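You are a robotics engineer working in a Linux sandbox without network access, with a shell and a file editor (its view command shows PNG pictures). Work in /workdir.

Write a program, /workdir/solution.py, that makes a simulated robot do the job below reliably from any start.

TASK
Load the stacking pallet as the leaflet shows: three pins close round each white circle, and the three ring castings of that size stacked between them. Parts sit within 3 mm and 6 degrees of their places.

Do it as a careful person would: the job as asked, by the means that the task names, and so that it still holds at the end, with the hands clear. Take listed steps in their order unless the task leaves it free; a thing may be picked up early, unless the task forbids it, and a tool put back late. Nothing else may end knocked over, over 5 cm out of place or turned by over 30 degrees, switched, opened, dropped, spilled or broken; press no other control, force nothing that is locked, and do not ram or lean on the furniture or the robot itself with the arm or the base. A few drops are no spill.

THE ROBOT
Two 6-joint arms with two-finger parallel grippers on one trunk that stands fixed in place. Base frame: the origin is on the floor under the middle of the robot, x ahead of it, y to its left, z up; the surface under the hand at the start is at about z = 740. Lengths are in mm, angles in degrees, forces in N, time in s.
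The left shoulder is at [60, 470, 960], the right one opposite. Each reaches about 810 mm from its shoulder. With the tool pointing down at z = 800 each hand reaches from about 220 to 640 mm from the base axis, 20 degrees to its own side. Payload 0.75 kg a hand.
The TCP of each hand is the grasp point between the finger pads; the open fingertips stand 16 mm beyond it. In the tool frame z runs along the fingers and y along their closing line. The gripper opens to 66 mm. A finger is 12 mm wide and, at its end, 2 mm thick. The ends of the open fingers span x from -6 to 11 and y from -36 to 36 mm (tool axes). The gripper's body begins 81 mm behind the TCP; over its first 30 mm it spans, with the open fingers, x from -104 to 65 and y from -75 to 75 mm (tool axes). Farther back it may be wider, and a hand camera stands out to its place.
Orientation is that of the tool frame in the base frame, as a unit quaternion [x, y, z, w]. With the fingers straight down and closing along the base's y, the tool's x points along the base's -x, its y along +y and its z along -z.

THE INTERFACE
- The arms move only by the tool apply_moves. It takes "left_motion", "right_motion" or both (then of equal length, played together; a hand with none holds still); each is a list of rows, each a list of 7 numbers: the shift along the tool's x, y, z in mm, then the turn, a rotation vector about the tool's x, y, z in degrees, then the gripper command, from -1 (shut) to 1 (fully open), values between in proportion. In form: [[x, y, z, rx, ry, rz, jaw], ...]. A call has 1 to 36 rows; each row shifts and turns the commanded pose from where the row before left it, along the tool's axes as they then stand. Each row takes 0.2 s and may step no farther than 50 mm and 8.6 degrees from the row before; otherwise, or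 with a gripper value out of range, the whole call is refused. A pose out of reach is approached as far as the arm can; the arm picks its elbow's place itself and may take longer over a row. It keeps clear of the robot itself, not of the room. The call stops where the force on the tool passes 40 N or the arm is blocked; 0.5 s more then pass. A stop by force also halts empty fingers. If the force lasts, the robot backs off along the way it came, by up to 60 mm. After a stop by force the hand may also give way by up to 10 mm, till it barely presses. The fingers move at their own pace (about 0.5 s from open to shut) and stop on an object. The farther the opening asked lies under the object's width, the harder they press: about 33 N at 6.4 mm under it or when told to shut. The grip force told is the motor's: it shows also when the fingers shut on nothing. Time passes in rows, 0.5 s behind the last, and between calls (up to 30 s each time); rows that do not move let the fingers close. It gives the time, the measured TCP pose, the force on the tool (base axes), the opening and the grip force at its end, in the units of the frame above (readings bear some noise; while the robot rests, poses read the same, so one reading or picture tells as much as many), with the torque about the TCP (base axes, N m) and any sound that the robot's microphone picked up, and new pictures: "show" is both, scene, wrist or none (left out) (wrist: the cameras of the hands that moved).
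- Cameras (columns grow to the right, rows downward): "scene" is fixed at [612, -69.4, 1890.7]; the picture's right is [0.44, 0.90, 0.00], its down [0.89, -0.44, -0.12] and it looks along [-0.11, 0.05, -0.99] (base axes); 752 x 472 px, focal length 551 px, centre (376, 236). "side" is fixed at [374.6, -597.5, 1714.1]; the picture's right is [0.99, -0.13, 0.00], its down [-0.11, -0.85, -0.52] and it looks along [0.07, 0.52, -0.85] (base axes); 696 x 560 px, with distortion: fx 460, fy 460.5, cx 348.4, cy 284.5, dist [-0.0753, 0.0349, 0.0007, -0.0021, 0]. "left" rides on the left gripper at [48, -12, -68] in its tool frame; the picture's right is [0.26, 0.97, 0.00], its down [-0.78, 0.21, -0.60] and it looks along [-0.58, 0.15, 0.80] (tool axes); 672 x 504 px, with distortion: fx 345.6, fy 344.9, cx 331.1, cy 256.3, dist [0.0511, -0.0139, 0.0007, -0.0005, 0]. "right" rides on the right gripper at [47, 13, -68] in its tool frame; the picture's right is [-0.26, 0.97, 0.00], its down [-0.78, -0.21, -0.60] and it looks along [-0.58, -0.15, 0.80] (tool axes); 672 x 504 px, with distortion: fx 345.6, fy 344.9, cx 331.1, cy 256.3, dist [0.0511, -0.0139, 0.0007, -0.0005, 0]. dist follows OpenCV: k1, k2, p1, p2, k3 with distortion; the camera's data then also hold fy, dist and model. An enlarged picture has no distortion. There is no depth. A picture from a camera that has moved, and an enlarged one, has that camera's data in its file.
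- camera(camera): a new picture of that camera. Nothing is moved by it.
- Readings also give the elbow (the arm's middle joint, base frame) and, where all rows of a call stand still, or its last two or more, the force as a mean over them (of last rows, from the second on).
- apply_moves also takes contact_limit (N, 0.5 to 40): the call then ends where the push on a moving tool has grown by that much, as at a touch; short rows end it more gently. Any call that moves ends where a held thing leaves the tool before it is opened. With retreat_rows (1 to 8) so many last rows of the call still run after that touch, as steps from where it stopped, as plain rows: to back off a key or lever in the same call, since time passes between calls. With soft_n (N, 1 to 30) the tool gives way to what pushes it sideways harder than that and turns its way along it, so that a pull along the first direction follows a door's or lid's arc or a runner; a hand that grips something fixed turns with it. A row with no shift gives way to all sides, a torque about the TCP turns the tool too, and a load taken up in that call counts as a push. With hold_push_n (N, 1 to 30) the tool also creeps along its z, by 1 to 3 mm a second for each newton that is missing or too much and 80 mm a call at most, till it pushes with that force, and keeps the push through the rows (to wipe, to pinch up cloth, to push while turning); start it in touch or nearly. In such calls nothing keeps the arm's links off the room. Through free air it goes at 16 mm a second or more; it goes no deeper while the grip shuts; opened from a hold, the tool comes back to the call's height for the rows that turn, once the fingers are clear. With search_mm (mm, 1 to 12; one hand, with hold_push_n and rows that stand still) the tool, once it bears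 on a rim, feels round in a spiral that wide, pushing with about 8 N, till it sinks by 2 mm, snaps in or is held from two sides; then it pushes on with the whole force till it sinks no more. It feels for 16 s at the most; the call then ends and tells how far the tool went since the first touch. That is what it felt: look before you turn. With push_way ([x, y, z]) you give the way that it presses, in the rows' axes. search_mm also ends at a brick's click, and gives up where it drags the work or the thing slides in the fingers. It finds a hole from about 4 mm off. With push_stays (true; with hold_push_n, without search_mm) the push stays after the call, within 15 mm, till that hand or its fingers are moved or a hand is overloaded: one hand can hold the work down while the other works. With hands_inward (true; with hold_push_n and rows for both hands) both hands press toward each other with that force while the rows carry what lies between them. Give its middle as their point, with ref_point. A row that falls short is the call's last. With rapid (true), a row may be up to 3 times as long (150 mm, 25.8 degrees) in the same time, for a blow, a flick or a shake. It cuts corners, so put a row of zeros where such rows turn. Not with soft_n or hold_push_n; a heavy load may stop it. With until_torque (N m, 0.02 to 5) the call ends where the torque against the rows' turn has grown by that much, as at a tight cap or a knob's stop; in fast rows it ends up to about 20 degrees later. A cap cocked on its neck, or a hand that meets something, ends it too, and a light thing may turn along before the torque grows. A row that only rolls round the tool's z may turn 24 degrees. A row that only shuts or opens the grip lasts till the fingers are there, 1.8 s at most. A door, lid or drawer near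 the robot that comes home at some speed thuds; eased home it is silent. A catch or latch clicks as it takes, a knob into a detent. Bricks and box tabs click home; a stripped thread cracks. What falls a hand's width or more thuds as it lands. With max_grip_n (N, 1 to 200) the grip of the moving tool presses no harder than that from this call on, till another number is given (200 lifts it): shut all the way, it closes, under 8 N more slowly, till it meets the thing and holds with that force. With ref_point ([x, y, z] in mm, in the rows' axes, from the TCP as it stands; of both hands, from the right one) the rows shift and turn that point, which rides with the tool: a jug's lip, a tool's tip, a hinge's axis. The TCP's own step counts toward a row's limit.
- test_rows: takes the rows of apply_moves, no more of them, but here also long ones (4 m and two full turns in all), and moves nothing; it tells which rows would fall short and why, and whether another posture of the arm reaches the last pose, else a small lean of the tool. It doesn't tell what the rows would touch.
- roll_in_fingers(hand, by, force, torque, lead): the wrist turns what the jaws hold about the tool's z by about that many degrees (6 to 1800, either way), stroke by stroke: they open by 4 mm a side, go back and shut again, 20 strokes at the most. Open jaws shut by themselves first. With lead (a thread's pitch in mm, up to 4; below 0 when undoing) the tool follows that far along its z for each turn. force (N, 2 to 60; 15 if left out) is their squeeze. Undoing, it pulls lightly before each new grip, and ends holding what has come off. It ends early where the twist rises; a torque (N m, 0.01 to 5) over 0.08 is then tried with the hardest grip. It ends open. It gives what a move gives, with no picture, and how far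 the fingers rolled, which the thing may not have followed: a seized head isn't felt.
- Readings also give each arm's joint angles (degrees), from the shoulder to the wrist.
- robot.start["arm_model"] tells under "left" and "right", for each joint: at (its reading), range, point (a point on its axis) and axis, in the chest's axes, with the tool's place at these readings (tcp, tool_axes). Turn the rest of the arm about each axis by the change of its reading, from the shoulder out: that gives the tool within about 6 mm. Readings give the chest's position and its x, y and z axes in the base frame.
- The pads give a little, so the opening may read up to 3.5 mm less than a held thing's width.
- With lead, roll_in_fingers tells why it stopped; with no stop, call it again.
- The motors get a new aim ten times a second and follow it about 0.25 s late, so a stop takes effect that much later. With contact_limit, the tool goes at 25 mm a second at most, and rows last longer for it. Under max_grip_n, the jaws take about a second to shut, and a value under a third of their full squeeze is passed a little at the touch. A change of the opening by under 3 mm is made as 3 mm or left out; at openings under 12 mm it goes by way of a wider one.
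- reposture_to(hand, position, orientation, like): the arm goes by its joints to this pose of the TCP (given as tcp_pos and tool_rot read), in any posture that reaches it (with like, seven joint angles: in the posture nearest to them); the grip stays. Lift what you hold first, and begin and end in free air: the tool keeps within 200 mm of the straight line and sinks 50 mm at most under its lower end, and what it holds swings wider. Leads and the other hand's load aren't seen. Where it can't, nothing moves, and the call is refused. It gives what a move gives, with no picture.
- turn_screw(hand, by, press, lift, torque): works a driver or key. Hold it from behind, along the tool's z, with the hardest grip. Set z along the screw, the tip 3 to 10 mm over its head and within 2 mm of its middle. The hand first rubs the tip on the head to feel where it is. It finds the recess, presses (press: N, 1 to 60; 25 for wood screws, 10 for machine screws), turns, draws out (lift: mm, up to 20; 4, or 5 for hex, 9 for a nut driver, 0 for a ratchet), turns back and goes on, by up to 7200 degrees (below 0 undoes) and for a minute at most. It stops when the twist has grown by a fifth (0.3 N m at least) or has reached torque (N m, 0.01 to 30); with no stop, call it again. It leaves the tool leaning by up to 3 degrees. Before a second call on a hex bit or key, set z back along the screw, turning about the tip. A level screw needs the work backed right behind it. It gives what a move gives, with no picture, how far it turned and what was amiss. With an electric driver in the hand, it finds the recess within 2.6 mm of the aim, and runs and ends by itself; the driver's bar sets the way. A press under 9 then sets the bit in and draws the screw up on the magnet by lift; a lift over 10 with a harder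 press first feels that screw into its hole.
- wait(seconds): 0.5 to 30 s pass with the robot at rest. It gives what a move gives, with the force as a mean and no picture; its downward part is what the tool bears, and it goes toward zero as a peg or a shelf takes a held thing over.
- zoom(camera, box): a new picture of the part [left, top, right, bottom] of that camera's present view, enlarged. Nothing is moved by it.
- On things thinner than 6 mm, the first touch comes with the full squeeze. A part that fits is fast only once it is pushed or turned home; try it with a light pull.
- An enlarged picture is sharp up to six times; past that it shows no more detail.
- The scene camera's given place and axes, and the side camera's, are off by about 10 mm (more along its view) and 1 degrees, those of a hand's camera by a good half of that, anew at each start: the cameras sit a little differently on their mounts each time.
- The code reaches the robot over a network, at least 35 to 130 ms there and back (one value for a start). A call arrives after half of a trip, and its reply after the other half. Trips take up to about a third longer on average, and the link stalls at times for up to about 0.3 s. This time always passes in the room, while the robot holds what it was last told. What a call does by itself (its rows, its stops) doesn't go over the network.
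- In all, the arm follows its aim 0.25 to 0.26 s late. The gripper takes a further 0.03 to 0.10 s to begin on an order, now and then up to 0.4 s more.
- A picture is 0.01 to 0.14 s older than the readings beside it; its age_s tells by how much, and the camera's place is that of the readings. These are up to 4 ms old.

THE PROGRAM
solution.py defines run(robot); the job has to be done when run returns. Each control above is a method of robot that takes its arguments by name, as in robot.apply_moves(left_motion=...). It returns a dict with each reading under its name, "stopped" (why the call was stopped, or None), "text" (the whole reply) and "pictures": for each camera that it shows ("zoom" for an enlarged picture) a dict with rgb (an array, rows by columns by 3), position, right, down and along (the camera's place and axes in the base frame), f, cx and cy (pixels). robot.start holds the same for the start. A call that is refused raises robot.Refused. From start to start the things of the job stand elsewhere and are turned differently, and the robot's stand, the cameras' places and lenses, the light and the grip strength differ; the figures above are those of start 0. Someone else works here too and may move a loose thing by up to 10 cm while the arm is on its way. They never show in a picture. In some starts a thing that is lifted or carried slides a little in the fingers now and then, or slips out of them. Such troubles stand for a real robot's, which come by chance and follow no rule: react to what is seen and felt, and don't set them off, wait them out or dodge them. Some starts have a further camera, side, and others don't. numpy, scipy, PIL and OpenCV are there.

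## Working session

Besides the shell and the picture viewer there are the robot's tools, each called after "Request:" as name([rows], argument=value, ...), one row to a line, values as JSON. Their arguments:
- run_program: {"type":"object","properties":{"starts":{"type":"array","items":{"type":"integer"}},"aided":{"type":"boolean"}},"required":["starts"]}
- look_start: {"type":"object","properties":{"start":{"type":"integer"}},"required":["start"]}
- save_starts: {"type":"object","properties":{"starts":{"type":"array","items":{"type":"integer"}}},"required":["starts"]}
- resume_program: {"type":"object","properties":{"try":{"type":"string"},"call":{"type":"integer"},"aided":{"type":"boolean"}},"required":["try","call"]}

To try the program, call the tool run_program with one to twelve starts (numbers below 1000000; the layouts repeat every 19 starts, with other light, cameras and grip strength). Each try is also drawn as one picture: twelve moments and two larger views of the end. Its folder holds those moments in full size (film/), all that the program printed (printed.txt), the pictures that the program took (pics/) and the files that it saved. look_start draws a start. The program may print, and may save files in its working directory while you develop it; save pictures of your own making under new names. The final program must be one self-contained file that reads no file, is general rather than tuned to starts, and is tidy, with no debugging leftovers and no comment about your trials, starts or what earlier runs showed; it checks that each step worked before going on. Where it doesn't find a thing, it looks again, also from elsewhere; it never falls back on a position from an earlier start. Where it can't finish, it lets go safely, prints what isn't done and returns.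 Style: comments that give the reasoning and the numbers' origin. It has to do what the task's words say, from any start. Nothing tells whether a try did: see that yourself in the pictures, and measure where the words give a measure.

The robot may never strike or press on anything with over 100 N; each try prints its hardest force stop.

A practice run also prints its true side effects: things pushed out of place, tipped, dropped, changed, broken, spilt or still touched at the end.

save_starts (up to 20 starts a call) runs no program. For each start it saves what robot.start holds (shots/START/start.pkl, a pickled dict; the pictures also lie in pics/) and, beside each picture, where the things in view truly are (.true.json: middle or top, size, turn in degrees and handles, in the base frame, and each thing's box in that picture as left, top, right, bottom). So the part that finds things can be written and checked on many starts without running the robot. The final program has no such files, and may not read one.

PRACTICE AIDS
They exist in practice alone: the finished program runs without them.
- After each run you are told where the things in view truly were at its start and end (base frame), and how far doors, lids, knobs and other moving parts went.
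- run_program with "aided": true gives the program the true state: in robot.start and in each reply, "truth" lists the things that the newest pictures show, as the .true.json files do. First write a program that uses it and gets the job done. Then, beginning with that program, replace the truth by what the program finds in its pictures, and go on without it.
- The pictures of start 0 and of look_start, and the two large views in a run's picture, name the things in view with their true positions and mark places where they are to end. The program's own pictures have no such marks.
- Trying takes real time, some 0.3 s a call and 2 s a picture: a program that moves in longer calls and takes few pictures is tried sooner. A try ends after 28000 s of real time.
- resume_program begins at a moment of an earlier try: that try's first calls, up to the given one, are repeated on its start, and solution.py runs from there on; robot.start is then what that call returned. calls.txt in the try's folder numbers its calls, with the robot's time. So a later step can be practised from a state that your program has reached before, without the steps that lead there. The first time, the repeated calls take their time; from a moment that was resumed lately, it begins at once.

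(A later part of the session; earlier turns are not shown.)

```bash
cd /workdir && wc -l vis.py arm.py plan.py job.py devhook.py && cat mk.sh sm.sh && cat devhook.py && cat vis.py
```

```text
   772 vis.py
   328 arm.py
   157 plan.py
   788 job.py
    43 devhook.py
  2088 total
cd /workdir; cat vis.py arm.py plan.py job.py devhook.py > solution.py; python3 -c "import solution"
for f in "$@"; do echo "== $f"; grep -E "^[A-Za-z]|SLID|loose|touch|TRUE|standing\?|opening" $f/printed.txt | cut -c1-190; done


import pickle, time
np.set_printoptions(precision=1, suppress=True, linewidth=200)
LOG = []
def note(tag, arm=None, pic=None, **kw):
    if arm is not None:
        kw.update(arm=arm.name, read=arm.read, tool=arm.tool, eye=arm.eye, opening=arm.opening)
    if pic is not None:
        kw.update(key=pic.key, last=getattr(pic, 'last', None))
    LOG.append(dict(tag=tag, **kw))
    pickle.dump(LOG, open('log.pkl', 'wb'))
_init = Picture.__init__
def _init2(self, data):
    _init(self, data); self.key = int(np.asarray(data['rgb'])[::7, ::7].astype(np.int64).sum())
Picture.__init__ = _init2
TRUTH = [None]
DROPS = {'pin': 3, 'ring': 0}
def dev_start(robot):
    global RNG
    RNG = np.random.default_rng(int(robot.start["left_tcp_pos"][0] * 10))
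    cam = robot.camera
    def camera(**kw):
        r = cam(**kw); TRUTH[0] = r.get("truth"); return r
    try: robot.camera = camera
    except Exception as e: print("no hook", e)
def dev_truth(job, arm):
    if TRUTH[0] is not None:
        arm.look()
        near = sorted(TRUTH[0], key=lambda t: norm(np.array(t["centre"]) - arm.tool[:3, 3]))[:1]
        print("  TRUE", [(t["name"], t["centre"], t.get("tilt")) for t in near], apply(arm.tool @ inv(arm.hold), PIN_MIDDLE))
COUNT = {"pin": 0, "ring": 0}
def dev_drop(job, arm):
    kind = "pin" if arm.part is PIN else "ring"
    if COUNT[kind] >= DROPS[kind] or RNG.random() > 0.5 or abs(tilt_of(arm.hold)) > 0.85: return
    COUNT[kind] += 1
    up = RNG.uniform(0, 50); side = RNG.uniform(0, 120) if up > 15 else 0
    arm.line(arm.raised(shift(Z * up) @ arm.tool) if side else shift(Z * up) @ arm.tool, 15)
    way = job.bench.pallet[:3, 3] - arm.tool[:3, 3]; way[2] = 0
    if side: arm.line(shift(side * way / norm(way)) @ arm.tool, 15)
    print("FAKE DROP", arm.part.name, arm.tool[:3, 3])
    part, arm.part = arm.part, None
    arm.grip(arm.opening + 8); arm.part = part; arm.grip(0)
import copy
from collections import namedtuple
from functools import lru_cache
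from itertools import chain, product

import cv2
import numpy as np
from scipy.spatial import ConvexHull
from scipy.spatial.transform import Rotation

# ----------------------------------------------------------------------------
# Geometry. Lengths are mm, poses are 4 x 4 matrices.
# ----------------------------------------------------------------------------

X, Y, Z = np.eye(3)


def rot(vector):
    return cv2.Rodrigues(np.asarray(vector, float))[0]


def rotvec(matrix):
    return Rotation.from_matrix(matrix).as_rotvec()


def pose(R, p):
    T = np.eye(4)
    T[:3, :3], T[:3, 3] = R, p
    return T


def shift(p):
    return pose(np.eye(3), p)


def flat_pose(x, y, z, yaw=0.0):
    return pose(rot(Z * yaw), [x, y, z])


def twist(x):
    return pose(rot(x[:3]), x[3:])


def inv(T):
    return pose(T[:3, :3].T, -T[:3, :3].T @ T[:3, 3])


def apply(T, points):
    return np.asarray(points, float) @ T[:3, :3].T + T[:3, 3]


def norm(v):
    return np.linalg.norm(v, axis=-1)


def wrap(angle):
    return (angle + np.pi) % (2 * np.pi) - np.pi


def turn_onto(a, b):
    """The smallest rotation that takes unit vector a to unit vector b."""
    axis = np.cross(a, b)
    return rot(axis / max(norm(axis), 1e-12) * np.arctan2(norm(axis), a @ b))


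def difference(A, B):
    """The small turn and shift, in A's frame, that lead from pose A to pose B."""
    D = inv(A) @ B
    return np.r_[rotvec(D[:3, :3]), D[:3, 3]]


def adjoint(T):
    """Carries a small turn and shift from the frame T into the frame that T is given in."""
    R, p = T[:3, :3], T[:3, 3]
    return np.block([[R, np.zeros((3, 3))], [np.cross(p, R.T).T, R]])


def spread(degrees, mm):
    """A pose's covariance from its standard errors, one for all axes or one for each."""
    return np.diag(np.r_[np.radians(degrees) * np.ones(3), mm * np.ones(3)] ** 2)


def carried(T, covariance):
    return adjoint(T) @ covariance @ adjoint(T).T


def hull_of(points):
    return points[ConvexHull(points).vertices]


def around(radius, degrees):
    a = np.radians(np.asarray(degrees, float))
    return np.stack([radius * np.cos(a), radius * np.sin(a), 0 * a], -1)


# ----------------------------------------------------------------------------
# The parts' shapes, measured in enlarged pictures. Every part's frame has its
# origin in the middle of its top face, with z up.
# ----------------------------------------------------------------------------

TABLE_Z = 740.0

RING_R = (42.0, 36.0, 30.0)  # large, medium, small: circles 1, 2, 3
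BORE_R = (27.9, 22.9, 17.9)
RING_H, TOP_CHAMFER, FOOT_CHAMFER = 16.0, 1.05, 1.35

# Pallet: y runs from circle 3 to circle 1. Six holes lie round each circle; the
# three close ones take the pins and leave a ring 1.2 mm of play.
PALLET_H = 24.0
PALLET_BOX = np.array([[-76.0, -174.3], [76.0, 186.2]])
CIRCLES = np.array([[0.0, 118.0, 0.0], [0.0, 0.0, 0.0], [0.0, -109.0, 0.0]])
PIN_HOLES = np.array([c + around(r + 8.2, [0, 120, -120]) for c, r in zip(CIRCLES, RING_R)])
SPARE_HOLES = np.array([c + around(r + 17.2, [180, 60, -60]) for c, r in zip(CIRCLES, RING_R)])
HOLES = np.concatenate([PIN_HOLES.reshape(-1, 3), SPARE_HOLES.reshape(-1, 3)])
HOLE_R = 6.15  # outer edge of the chamfer
LINE_WIDTH = 2.5  # the white circle; its outer edge is the ring's

# The leaflet is A3 and leans back on a stand.
LEAFLET_HALF, LEAFLET_SLOPE = 212.0, np.radians(60)

# The block that holds the pins in a 3 x 3 grid.
BLOCK_HALF, BLOCK_H = 62.0, 22.0
BLOCK_BOX = np.outer([-1, 1], [BLOCK_HALF] * 2)
BLOCK_HOLES = np.array([[x, y, 0.0] for x in (-44, 0, 44) for y in (-44, 0, 44)])

PIN_R, PIN_LENGTH, PIN_ABOVE = 7.0, 71.0, 55.0  # PIN_ABOVE: what stands out of a hole
PIN_TOP_R, PIN_CONE, SPIGOT_R, SPIGOT_LENGTH = 3.85, 8.0, 5.0, PIN_LENGTH - PIN_ABOVE
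PINS_TOP_Z = TABLE_Z + PALLET_H + PIN_ABOVE

# Three straight edges that outline a finger for the hand's camera: tool frame,
# with y counted from the gripping face.
FINGER_EDGES = np.array([[[8.82, 1.81, 16], [16.15, 17.26, -20]],
                         [[-0.97, 0.0, 16], [8.82, 0.0, 16]],
                         [[-13.82, 3.44, -20], [-0.97, 0.0, 16]]])


# ----------------------------------------------------------------------------
# Pictures, and laying a part's outline over one.
# ----------------------------------------------------------------------------

class Picture:
    def __init__(self, data):
        rgb = cv2.GaussianBlur(np.asarray(data["rgb"], np.float32), (0, 0), 0.7)
        self.rgb = rgb
        # Logarithms and ratios, so that shade and exposure matter little.
        self.light = np.log(rgb.mean(2) + 10)
        self.green = np.log(rgb[..., 1] + 10) - np.log(rgb[..., 0] + 10)
        self.blue = np.log(rgb[..., 2] + 10) - self.light
        self.size = np.array(self.light.shape[::-1])
        self.f = np.array([data["f"], data.get("fy", data["f"])], float)
        self.c = np.array([data["cx"], data["cy"]], float) - 0.5
        self.dist = np.array(data.get("dist", np.zeros(5)), float)
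        axes = np.column_stack([data["right"], data["down"], data["along"]])
        self.pose = pose(Rotation.from_matrix(axes).as_matrix(), data["position"])
        self.free = np.ones(self.light.shape, np.uint8)  # 0 where something is known to be in the way

    def copy(self):
        twin = copy.copy(self)
        twin.free = self.free.copy()
        return twin

    def project(self, points):
        depth = np.maximum(points[..., 2], 1e-3)
        x, y = np.clip(points[..., 0] / depth, -3, 3), np.clip(points[..., 1] / depth, -3, 3)
        k1, k2, p1, p2 = self.dist[:4]
        r2 = np.minimum(x * x + y * y, 2.0)
        k = 1 + k1 * r2 + k2 * r2 * r2
        u = x * k + 2 * p1 * x * y + p2 * (r2 + 2 * x * x)
        v = y * k + 2 * p2 * x * y + p1 * (r2 + 2 * y * y)
        return np.where(points[..., 2:] > 1, np.stack([u, v], -1) * self.f + self.c, -999.0)

    def rays(self, pixels):
        K = np.array([[self.f[0], 0, self.c[0]], [0, self.f[1], self.c[1]], [0, 0, 1]])
        xy = cv2.undistortPoints(np.asarray(pixels, float).reshape(-1, 1, 2), K, self.dist)[:, 0]
        rays = np.column_stack([xy, np.ones(len(xy))])
        return rays / norm(rays)[:, None]

    def visible(self, pixels, margin=3):
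        inside = np.all((pixels >= margin) & (pixels <= self.size - 1 - margin), axis=-1)
        at = np.clip(np.round(pixels), 0, self.size - 1).astype(int)
        return inside & (self.free[at[..., 1], at[..., 0]] > 0)

    def hide(self, points, grow=4):
        """Rule out what the hull of these points (camera frame) covers."""
        points = points[points[:, 2] > 5]
        if len(points) > 2:
            hull = cv2.convexHull(np.round(self.project(points)).astype(np.int32))
            cv2.fillConvexPoly(self.free, hull, 0)
            cv2.polylines(self.free, [hull], True, 0, 2 * grow)

    def sample(self, image, pixels):
        pixels = pixels.astype(np.float32)
        return cv2.remap(image, pixels[..., 0], pixels[..., 1], cv2.INTER_LINEAR, borderMode=cv2.BORDER_REPLICATE)

    def plan_view(self, T, xs, ys):
        """The pixels that show a grid on the plane z = 0 of the frame T (to camera), and which are seen."""
        grid = np.stack([*np.meshgrid(xs, ys, indexing="ij"), np.zeros((len(xs), len(ys)))], -1)
        pixels = self.project(apply(T, grid))
        return pixels, self.visible(pixels, 1)


# An outline is three arrays: points, the direction out of the part at each, and the direction along the edge.

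def circle_outline(centre, radius, n):
    degrees = (np.arange(n) + 0.5) * 360 / n
    return np.asarray(centre) + around(radius, degrees), around(1, degrees), around(1, degrees + 90)


def line_outline(a, b, out, n):
    a, b = np.asarray(a, float), np.asarray(b, float)
    points = a + np.outer((np.arange(n) + 1) / (n + 1), b - a)
    return points, np.tile(np.asarray(out, float), (n, 1)), np.tile((b - a) / norm(b - a), (n, 1))


def corners_of(box):
    (x0, y0), (x1, y1) = box
    return np.array([[x0, y0, 0], [x1, y0, 0], [x1, y1, 0], [x0, y1, 0]], float)


def slab_outline(box, height, eye_point):
    """A slab's edges against the mat as seen from this point: the foot of a side that shows, else its top."""
    lines, corners = [], corners_of(box)
    for a, b in zip(corners, np.roll(corners, -1, 0)):
        along = (b - a) / norm(b - a)
        out = np.cross(along, Z)
        down = Z * height * ((eye_point - a) @ out > 0)
        lines.append(line_outline(a + 5 * along - down, b - 5 * along - down, out, int(norm(b - a) / 4)))  # the corners are cut off
    return join(lines)


def join(parts):
    return [np.concatenate(x) for x in zip(*parts)]


def select(outline, keep):
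    return [x[keep] for x in outline]


def outline_pixels(pic, T, outline):
    """Where the outline lies in the picture, its outward normals there, and the pixels per mm across it."""
    points, out, along = outline
    uv = pic.project(apply(T, points))
    t = pic.project(apply(T, points + 0.1 * along)) - uv
    normals = np.stack([t[:, 1], -t[:, 0]], 1) / np.maximum(norm(t), 1e-9)[:, None]
    per_mm = np.sum((pic.project(apply(T, points + 0.1 * out)) - uv) * normals, 1) * 10
    return uv, normals * np.where(per_mm < 0, -1, 1)[:, None], np.abs(per_mm)


def search_across(pic, T, outline, reach, response, least, weight=1.0):
    """Look up to `reach` pixels to both sides of each point for the peak of response(read, per_mm).

    read(image, d) gives the image d pixels outward of every place looked at.
    Returns the points, the pixels found, the normals and weights (0: nothing found).
    """
    uv, normals, per_mm = outline_pixels(pic, T, outline)
    if len(uv) == 0:
        return outline[0], uv, normals, np.zeros(0)
    offsets = np.arange(-reach, reach + 0.1, 0.5)

    def read(image, d):
        return pic.sample(image, uv[:, None] + normals[:, None] * (offsets + d)[..., None])

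    values = response(read, per_mm[:, None])
    values = values * pic.visible(uv[:, None] + normals[:, None] * offsets[:, None])
    k = np.clip(values.argmax(1), 1, len(offsets) - 2)
    a, b, c = (values[np.arange(len(k)), k + j] for j in (-1, 0, 1))
    at = offsets[k] + 0.5 * np.clip(0.5 * (a - c) / np.minimum(a - 2 * b + c, -1e-9), -0.5, 0.5)
    found = (b >= np.maximum(a, c)) & (b > least) & (a != 0) & (c != 0) & pic.visible(uv)
    return outline[0], uv + normals * at[:, None], normals, found * weight


def rise(image):
    """The response to an edge where the image is higher outside the part."""
    return lambda read, per_mm: read(image, 1.0) - read(image, -1.0)


def any_edge(pic):
    """The response to an edge of either sign, in brightness or in colour."""
    def response(read, per_mm):
        steps = [weight * rise(image)(read, per_mm) for image, weight in ((pic.light, 1), (pic.green, 1.5), (pic.blue, 1.5))]
        return np.sqrt(np.sum(np.square(steps), 0))
    return response


def grey_edge(pic):
    """The response to an edge with the green mat or a buff board outside of it and grey metal inside."""
    return lambda read, per_mm: np.maximum(rise(pic.green)(read, per_mm), -1.5 * rise(pic.blue)(read, per_mm))


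def solve_pose(pic, T, matches, prior, doubt, scale, rounds=4):
    """The pose (part to camera) that lays points on their pixels, held toward `prior`.

    doubt: covariance of the prior (three angles, three lengths, in the part's frame).
    Misses beyond `scale` pixels count little. Returns the pose, each point's miss and the pose's covariance.
    """
    points, found, normals, weight = matches
    stiffness = np.linalg.inv(doubt)

    def misses(U):
        return np.sum((pic.project(apply(U, points)) - found) * normals, 1)

    for _ in range(rounds):
        r = misses(T)
        J = np.column_stack([(misses(T @ twist(s)) - r) / s.sum() for s in np.diag([1e-4] * 3 + [1e-2] * 3)])
        w = weight / (1 + (r / scale) ** 2) ** 2
        covariance = np.linalg.inv(J.T @ (J * w[:, None]) + stiffness)
        T = T @ twist(-covariance @ (J.T @ (w * r) + stiffness @ difference(prior, T)))
    return T, misses(T), covariance


def likeliest(pic, T, outline, moves, response, full):
    """Of the poses T @ move, the one that lays most of the outline on edges; `full` is a clear edge's response."""
    normals, per_mm = outline_pixels(pic, T, outline)[1:]
    poses = T @ moves
    uv = pic.project(outline[0] @ poses[:, :3, :3].transpose(0, 2, 1) + poses[:, None, :3, 3])
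    values = response(lambda image, d: pic.sample(image, uv + 2 * d * normals), per_mm)
    return poses[np.argmax(np.sum(np.clip(values, 0, full) * pic.visible(uv), 1))]


Fit = namedtuple("Fit", "pose hits share covariance")


def fit_outline(pic, T, search, prior, doubt, reaches):
< truncated lines 376-564 >
...  white = cv2.morphologyEx((pale > 0.75 * np.percentile(pale, 99)).astype(np.uint8), cv2.MORPH_CLOSE, np.ones((3, 3), np.uint8))
    white = cv2.morphologyEx(white, cv2.MORPH_OPEN, np.ones((2, 2), np.uint8))
    for contour in sorted(cv2.findContours(white, cv2.RETR_EXTERNAL, cv2.CHAIN_APPROX_NONE)[0], key=cv2.contourArea)[-1:]:
        corners = cv2.approxPolyDP(cv2.convexHull(contour), 3, True)[:, 0, ::-1] * step + [xs[0], ys[0]]
        sides = [(a, b) for a, b in zip(corners, np.roll(corners, 1, 0)) if abs(b[1] - a[1]) > 300]
        for a, b in sorted(sides, key=lambda side: side[0][0] + side[1][0])[:1]:
            return flat_pose(*(a + b) / 2, TABLE_Z, -np.arctan((b[0] - a[0]) / (b[1] - a[1])))
    return None


def find_block(pic, camera, centre, reach, pallet):
    """The block's rough pose within `reach` of centre, as a wooden square with mat round it; and how well it fits."""
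    step, z = 2.0, TABLE_Z + BLOCK_H / 2
    xs, ys = (np.arange(c - reach - 90, c + reach + 90, step) for c in centre[:2])
    pixels, seen = pic.plan_view(inv(camera) @ shift(Z * z), xs, ys)
    grid = np.stack([*np.meshgrid(xs, ys, indexing="ij"), np.full(seen.shape, z)], -1)
    seen = seen & (box_gap(apply(inv(pallet), grid)[..., :2], PALLET_BOX) > 8)
    other = mat_map(pic, pixels, seen)
    # The robot and its plate aren't green either, but they are darker than the mat.
    light = pic.sample(pic.light, pixels)
    if np.any(other < 0):
        other[(other > 0) & (light < np.median(light[other < 0]) - 0.25)] = 0
    yaws = np.radians(np.arange(-45, 45, 2.0))
    stamps = []
    for yaw in yaws:
        d = np.abs(stamp_grid(116, step) @ rot(Z * yaw)[:2, :2]).max(-1) - BLOCK_HALF
        stamps.append(np.where(d < 0, np.where(d > -20, 1.0, 0.3), -1.0 * (d < 18)))
    score, i, j, n = best_placing(other, stamps)
    return flat_pose(xs[i], ys[j], TABLE_Z + BLOCK_H, yaws[n]), score / np.abs(stamps[n]).sum()


def box_gap(xy, box):
    return norm(np.maximum(np.maximum(box[0] - xy, xy - box[1]), 0))


def fit_block(pic, T, prior, doubt, reaches):
    def search(T, reach):
        return search_across(pic, T, slab_outline(BLOCK_BOX, BLOCK_H, inv(T)[:3, 3]), reach, rise(pic.green), 0.06)

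    return fit_outline(pic, T, search, prior, doubt, reaches)


OUTER, BORE, RIM = range(3)


def ring_outline(size, eye_point, n=60):
    """A ring's edges as seen from this point (above it) of its frame, and their kinds.

    OUTER and BORE edges lie against what is behind the ring. A RIM parts the top's chamfer from the darker wall below it.
    """
    parts = []
    for radius, sign, kind, count in ((RING_R[size], 1, OUTER, n), (BORE_R[size], -1, BORE, n * 2 // 3)):
        radial, _, along = circle_outline([0, 0, 0], 1.0, count)
        # The wall's corners from the top down; the edge is the corner that reaches farthest out in the view.
        radii = radius - sign * np.array([TOP_CHAMFER, 0, 0, FOOT_CHAMFER])
        heights = np.array([0, -TOP_CHAMFER, FOOT_CHAMFER - RING_H, -RING_H])
        reach = sign * (radii - (radial @ eye_point)[:, None]) / np.maximum(eye_point[2] - heights, 1)
        corner = reach.argmax(1)
        points = radial * radii[corner, None] + np.outer(heights[corner], Z)
        # Out of the metal, square to the line of sight.
        out = np.cross(along, points - eye_point)
        out *= (np.sign(np.sum(out * (points - radial * (radius - 6 * sign) + Z * RING_H / 2), 1)) / norm(out))[:, None]
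        # An edge of the bore counts only where the line of sight passes the bore's other end too.
        sight = points - eye_point
        other_end = eye_point + sight * ((heights[np.where(corner > 1, 1, 2)] - eye_point[2]) / sight[:, 2])[:, None]
        parts.append(select([points, out, along, np.full(count, kind)], (norm(other_end[:, :2]) < radius - 1) | (sign > 0)))
        wall_shows = sign * (radial @ eye_point - radius) > 0.1 * eye_point[2]
        parts.append(select([radial * radius - Z * TOP_CHAMFER, np.tile(Z, (count, 1)), along, np.full(count, RIM)], wall_shows))
    *outline, kinds = join(parts)
    return outline, kinds


def ring_edge(pic, kinds, behind):
    """The response to a grey casting's edges. behind: "mat" (greener), "lighter" (or greener), or "anything"."""
    def response(read, per_mm):
        light, green = rise(pic.light)(read, per_mm), rise(pic.green)(read, per_mm)
        against = green if behind == "mat" else np.maximum(light if behind == "lighter" else abs(light), 1.5 * green)
        return np.where((kinds == RIM).reshape(np.shape(per_mm)), light, against)
    return response


def fit_ring(pic, T, size, prior, doubt, reaches, behind="mat"):
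    """Refine a ring's pose (to camera)."""
    def search(T, reach):
        outline, kinds = ring_outline(size, inv(T)[:3, 3])
        # Where the ring stands on something, its shadow blurs the bore's foot.
        keep = (kinds != BORE) | (outline[0][:, 2] > -RING_H / 2) | (behind == "lighter")
        return search_across(pic, T, select(outline, keep), reach, ring_edge(pic, kinds[keep], behind), 0.04)

    return fit_outline(pic, T, search, prior, doubt, reaches)


def find_held_ring(pic, eye, size, hold):
    """The pose (to camera) of the ring in the fingers. It may have slid, swung or tipped about the pads."""
    prior = eye @ inv(hold)
    pads = shift(apply(hold, GRIP_POINT))
    # Sliding along the pads and swinging about the vertical both move it along the fingers' heading.
    moves = np.array([pads @ shift([x, 0, z]) @ twist(np.radians([droop, pitch, 0, 0, 0, 0])) @ inv(pads)
                      for x in np.arange(-9, 9.1, 1.5) for z in np.arange(-7.5, 3.1, 1.5)
                      for droop in (-8, -4, 0, 4, 8) for pitch in (-5, 0, 5)])
    outline, kinds = ring_outline(size, inv(prior)[:3, 3])
    doubt = carried(pads, spread(np.array([4, 4, 0.1]), np.array([5, 1.5, 3])))
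    fits = [fit_ring(pic, T, size, prior, doubt, (12, 6, 3, 2), "lighter")
            for T in (prior, likeliest(pic, prior, outline, moves, ring_edge(pic, kinds, "lighter"), 0.3))]
    return max(fits, key=lambda fit: fit.hits)


def ring_candidates(pic, camera, xs, ys, size):
    """Places where a ring of this size may lie, the likeliest first."""
    step, radius, bore = xs[1] - xs[0], RING_R[size], BORE_R[size]
    pixels, seen = pic.plan_view(inv(camera) @ shift(Z * (TABLE_Z + RING_H / 2)), xs, ys)
    d = norm(stamp_grid(radius + 18, step))
    zones = [np.abs(d - (radius + bore) / 2) < 5, d < bore - 7, np.abs(d - radius - 11) < 5]
    stamp = sum(zone * share / zone.sum() for zone, share in zip(zones, (0.5, -0.25, -0.25)))
    score = cv2.filter2D(mat_map(pic, pixels, seen), -1, stamp.astype(np.float32), borderType=cv2.BORDER_CONSTANT)
    peak = np.argwhere((score >= cv2.dilate(score, np.ones((15, 15), np.uint8))) & (score > 0.3))
    found = []
    for i, j in sorted(peak.tolist(), key=lambda ij: -score[ij[0], ij[1]]):
        if all(np.hypot(xs[i] - T[0, 3], ys[j] - T[1, 3]) > 20 for T in found):
            found.append(flat_pose(xs[i], ys[j], TABLE_Z + RING_H))
    return found


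def find_rings(pic, camera):
    """All rings that lie on the mat in a far view, as (size, middle of the top face)."""
    xs, ys = np.arange(200, 950, 2.0), np.arange(-750, 750, 2.0)
    fits = []
    for size in range(3):
        for guess in ring_candidates(pic, camera, xs, ys, size):
            prior = inv(camera) @ guess
            fit = fit_ring(pic, prior, size, prior, spread(0.05, np.array([5, 5, 1])), (3, 2, 1.5))
            if fit.share > 0.7 and fit.hits > 45:
                fits.append((fit.share, size, (camera @ fit.pose)[:3, 3]))
    rings = []
    for _, size, p in sorted(fits, key=lambda fit: -fit[0]):
        if all(norm(p - q) > 40 for _, q in rings):
            rings.append((size, p))
    return rings


# ----------------------------------------------------------------------------
# Pins
# ----------------------------------------------------------------------------

def pin_outline(eye_point, spigot=True):
    """A pin's silhouette and top face as seen from this point of its frame; without the spigot if that is in a hole."""
    bearing, distance = np.degrees(np.arctan2(eye_point[1], eye_point[0])), norm(eye_point[:2])
    stretches = [(0, PIN_TOP_R, -PIN_CONE, PIN_R, 5), (-PIN_CONE, PIN_R, -PIN_ABOVE, PIN_R, 20)]
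    # Rims: height, radius, and the bearings from the camera's that show.
    top = np.arange(-60, 61, 20)
    rims = [(0, PIN_TOP_R, np.r_[top, top + 180] if eye_point[2] > 0.2 * distance else top),
            (-PIN_ABOVE, PIN_R, np.array([-80, -65, -50, 50, 65, 80]) + 180 * (eye_point[2] < -PIN_ABOVE))]
    if spigot:
        stretches.append((-PIN_ABOVE - 3, SPIGOT_R, -PIN_LENGTH, SPIGOT_R, 6))
        rims.append((-PIN_LENGTH, SPIGOT_R, np.arange(-60, 61, 15) + 180 * (eye_point[2] < -PIN_LENGTH)))
    parts = []
    for z0, r0, z1, r1, n in stretches:
        cosine = (r0 + (r1 - r0) * (eye_point[2] - z0) / (z1 - z0)) / distance
        if abs(cosine) < 1:
            for out in around(1, bearing + np.degrees(np.arccos(cosine)) * np.array([1, -1])):
                parts.append(line_outline(out * r0 + Z * z0, out * r1 + Z * z1, out, n))
    for z, radius, degrees in rims:
        parts.append((around(radius, bearing + degrees) + Z * z, around(1, bearing + degrees), around(1, bearing + degrees + 90)))
    return join(parts)


def fit_pin(pic, T, prior, doubt, reaches, spigot=True, edge=any_edge):
    """Refine a pin's pose (to camera). Upright, it mirrors what is round it, so its edges may be of any sign."""
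    def search(T, reach):
        return search_across(pic, T, pin_outline(inv(T)[:3, 3], spigot), reach, edge(pic), 0.025)

    return fit_outline(pic, T, search, prior, doubt, reaches)


def leaning(heading, lean):
    """A turn that leans z toward this heading and keeps y level."""
    return pose(rot(Z * heading) @ rot(Y * lean), 0)


def search_pin(pic, prior, degrees, mm, lying, count=1500):
    """Find a pin whose pose is known only to these standard errors (about its middle), by trying poses drawn from them."""
    middle, doubt = shift(-Z * PIN_LENGTH / 2), spread(np.array(degrees), np.array(mm))
    outline, edge = pin_outline(inv(prior)[:3, 3], lying), grey_edge if lying else any_edge
    fits = []
    for steps in np.random.default_rng(0).normal(0, np.diag(doubt) ** 0.5, (4, count, 6)):
        moves = np.tile(np.eye(4), (count, 1, 1))
        moves[:, :3, :3], moves[:, :3, 3] = Rotation.from_rotvec(steps[:, :3]).as_matrix(), steps[:, 3:]
        T = likeliest(pic, prior, outline, middle @ moves @ inv(middle), edge(pic), 0.15)
        fits.append(fit_pin(pic, T, prior, carried(middle, doubt), (8, 4, 2.5), lying, edge))
    return max(fits, key=lambda fit: fit.hits)


def bar_candidates(pic, camera, xs, ys, z):
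    """Where two straight edges run a pin's width apart at about this height: (point, heading), the clearest first."""
    pixels, seen = pic.plan_view(inv(camera) @ shift(Z * z), xs, ys)
    slopes = np.array([np.gradient(cv2.GaussianBlur(pic.sample(image, pixels), (0, 0), 1.5)) for image in (pic.green, -1.5 * pic.blue)])
    headings, scores = np.radians(np.arange(0, 180, 4)), []
    for heading in headings:
        u, v = np.moveaxis(stamp_grid(24, 1.0) @ rot(Z * heading)[:2, :2], -1, 0)
        across = np.cos(heading) * slopes[:, 1] - np.sin(heading) * slopes[:, 0]
        sides = []
        for side in (1, -1):
            # As in grey_edge; a clear edge rises by 0.02 a millimetre.
            edge = np.clip((side * across).max(0) / 0.02, 0, 1) * seen
            stamp = (abs(u) < 21) * np.maximum(1.2 - abs(v - side * (PIN_R - 1)), 0)
            sides.append(cv2.filter2D(edge.astype(np.float32), -1, (stamp / stamp.sum()).astype(np.float32)))
        scores.append(np.minimum(*sides))
    score = np.max(scores, 0)
    found = []
    while len(found) < 10 and score.max() > 0.65:
        i, j = np.unravel_index(score.argmax(), score.shape)
        found.append((np.array([xs[i], ys[j], z]), headings[np.argmax([s[i, j] for s in scores])]))
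        score[np.hypot(xs[:, None] - xs[i], ys - ys[j]) < 25] = 0
    return found


def find_lying_pins(pic, camera, centre, floor):
    """Fits (base frame) of the pins that lie round this point, the best first. floor(point): the height of what is under it."""
    fits = []
    for point, heading in bar_candidates(pic, camera, *(np.arange(c - 170, c + 170) for c in centre[:2]), TABLE_Z + 19):
        sight = point - camera[:3, 3]
        point = point + sight * (floor(point) + PIN_R - point[2]) / sight[2]
        # Either way round. One end may rest on an edge, but that shows only from near by.
        priors = [shift(point) @ leaning(heading, lean) @ shift(Z * PIN_LENGTH / 2) for lean in (np.pi / 2, -np.pi / 2)]
        fit = max((search_pin(pic, inv(camera) @ T, [3, 2, 0.1], [2, 1.5, 12], True, 800) for T in priors), key=lambda fit: fit.hits)
        fit = search_pin(pic, fit.pose, [2, 2, 0.1], [2, 1, 3], True, 400)
        print("  lying", point, fit.hits, round(fit.share, 2))  # DEV
        # Its shaded side may merge with a board, so half of the outline will do.
        if fit.share > 0.52 and fit.hits > 35:
            fits.append(fit._replace(pose=camera @ fit.pose))
    fits.sort(key=lambda fit: -fit.hits)
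    return [fit for k, fit in enumerate(fits) if all(norm((fit.pose - better.pose)[:3, 3]) > 10 for better in fits[:k])]


GRIP_POINT = np.array([4.0, 0.0, 11.0])  # the middle of the pads (tool frame)


def in_middle_plane(held):
    """A pin's pose (tool frame) as the closed fingers make it: in their middle plane."""
    axis = held[:3, 2] * [1, 0, 1] / norm(held[::2, 2])
    return pose(np.column_stack([np.cross(Y, axis), Y, axis]), held[:3, 3] * [1, 0, 1])


def find_held_pin(pic, eye, hold):
    """The pose (to camera) of the pin in the fingers. It may have turned about the pads, or slid along its axis."""
    # Only the finger on the camera's side can be in front of the pin. Its top, which tells a slide from a turn, shows between them.
    pic = pic.copy()
    pic.free[:] = 1
    hide_fingers(pic, eye, 2 * PIN_R + 1, [np.sign(inv(eye)[1, 3])])
    held = in_middle_plane(inv(hold))
    depth = apply(inv(held), GRIP_POINT)[2]
    pads = shift(Z * depth)
    moves = np.array([pads @ pose(rot(Y * turn), 0) @ shift(Z * slid) @ inv(pads)
                      for turn in np.radians(np.arange(-20, 20.1)) for slid in np.arange(depth + 2, 6, 0.75)])
    prior = eye @ held
    outline = pin_outline(inv(prior)[:3, 3])
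    ends = select(outline, (outline[0][:, 2] < -45) | (outline[0][:, 2] > -PIN_CONE))
    doubt = carried(pads, spread(np.array([1.0, 4, 0.1]), np.array([0.7, 0.4, 1.5])))
    same, moved = (fit_pin(pic, T, T, doubt, (5, 3, 2.5)) for T in (prior, likeliest(pic, prior, ends, moves, any_edge(pic), 0.15)))
    find_held_pin.both = same, moved, pic  # DEV
    return moved if moved.hits > same.hits + 5 else same
```

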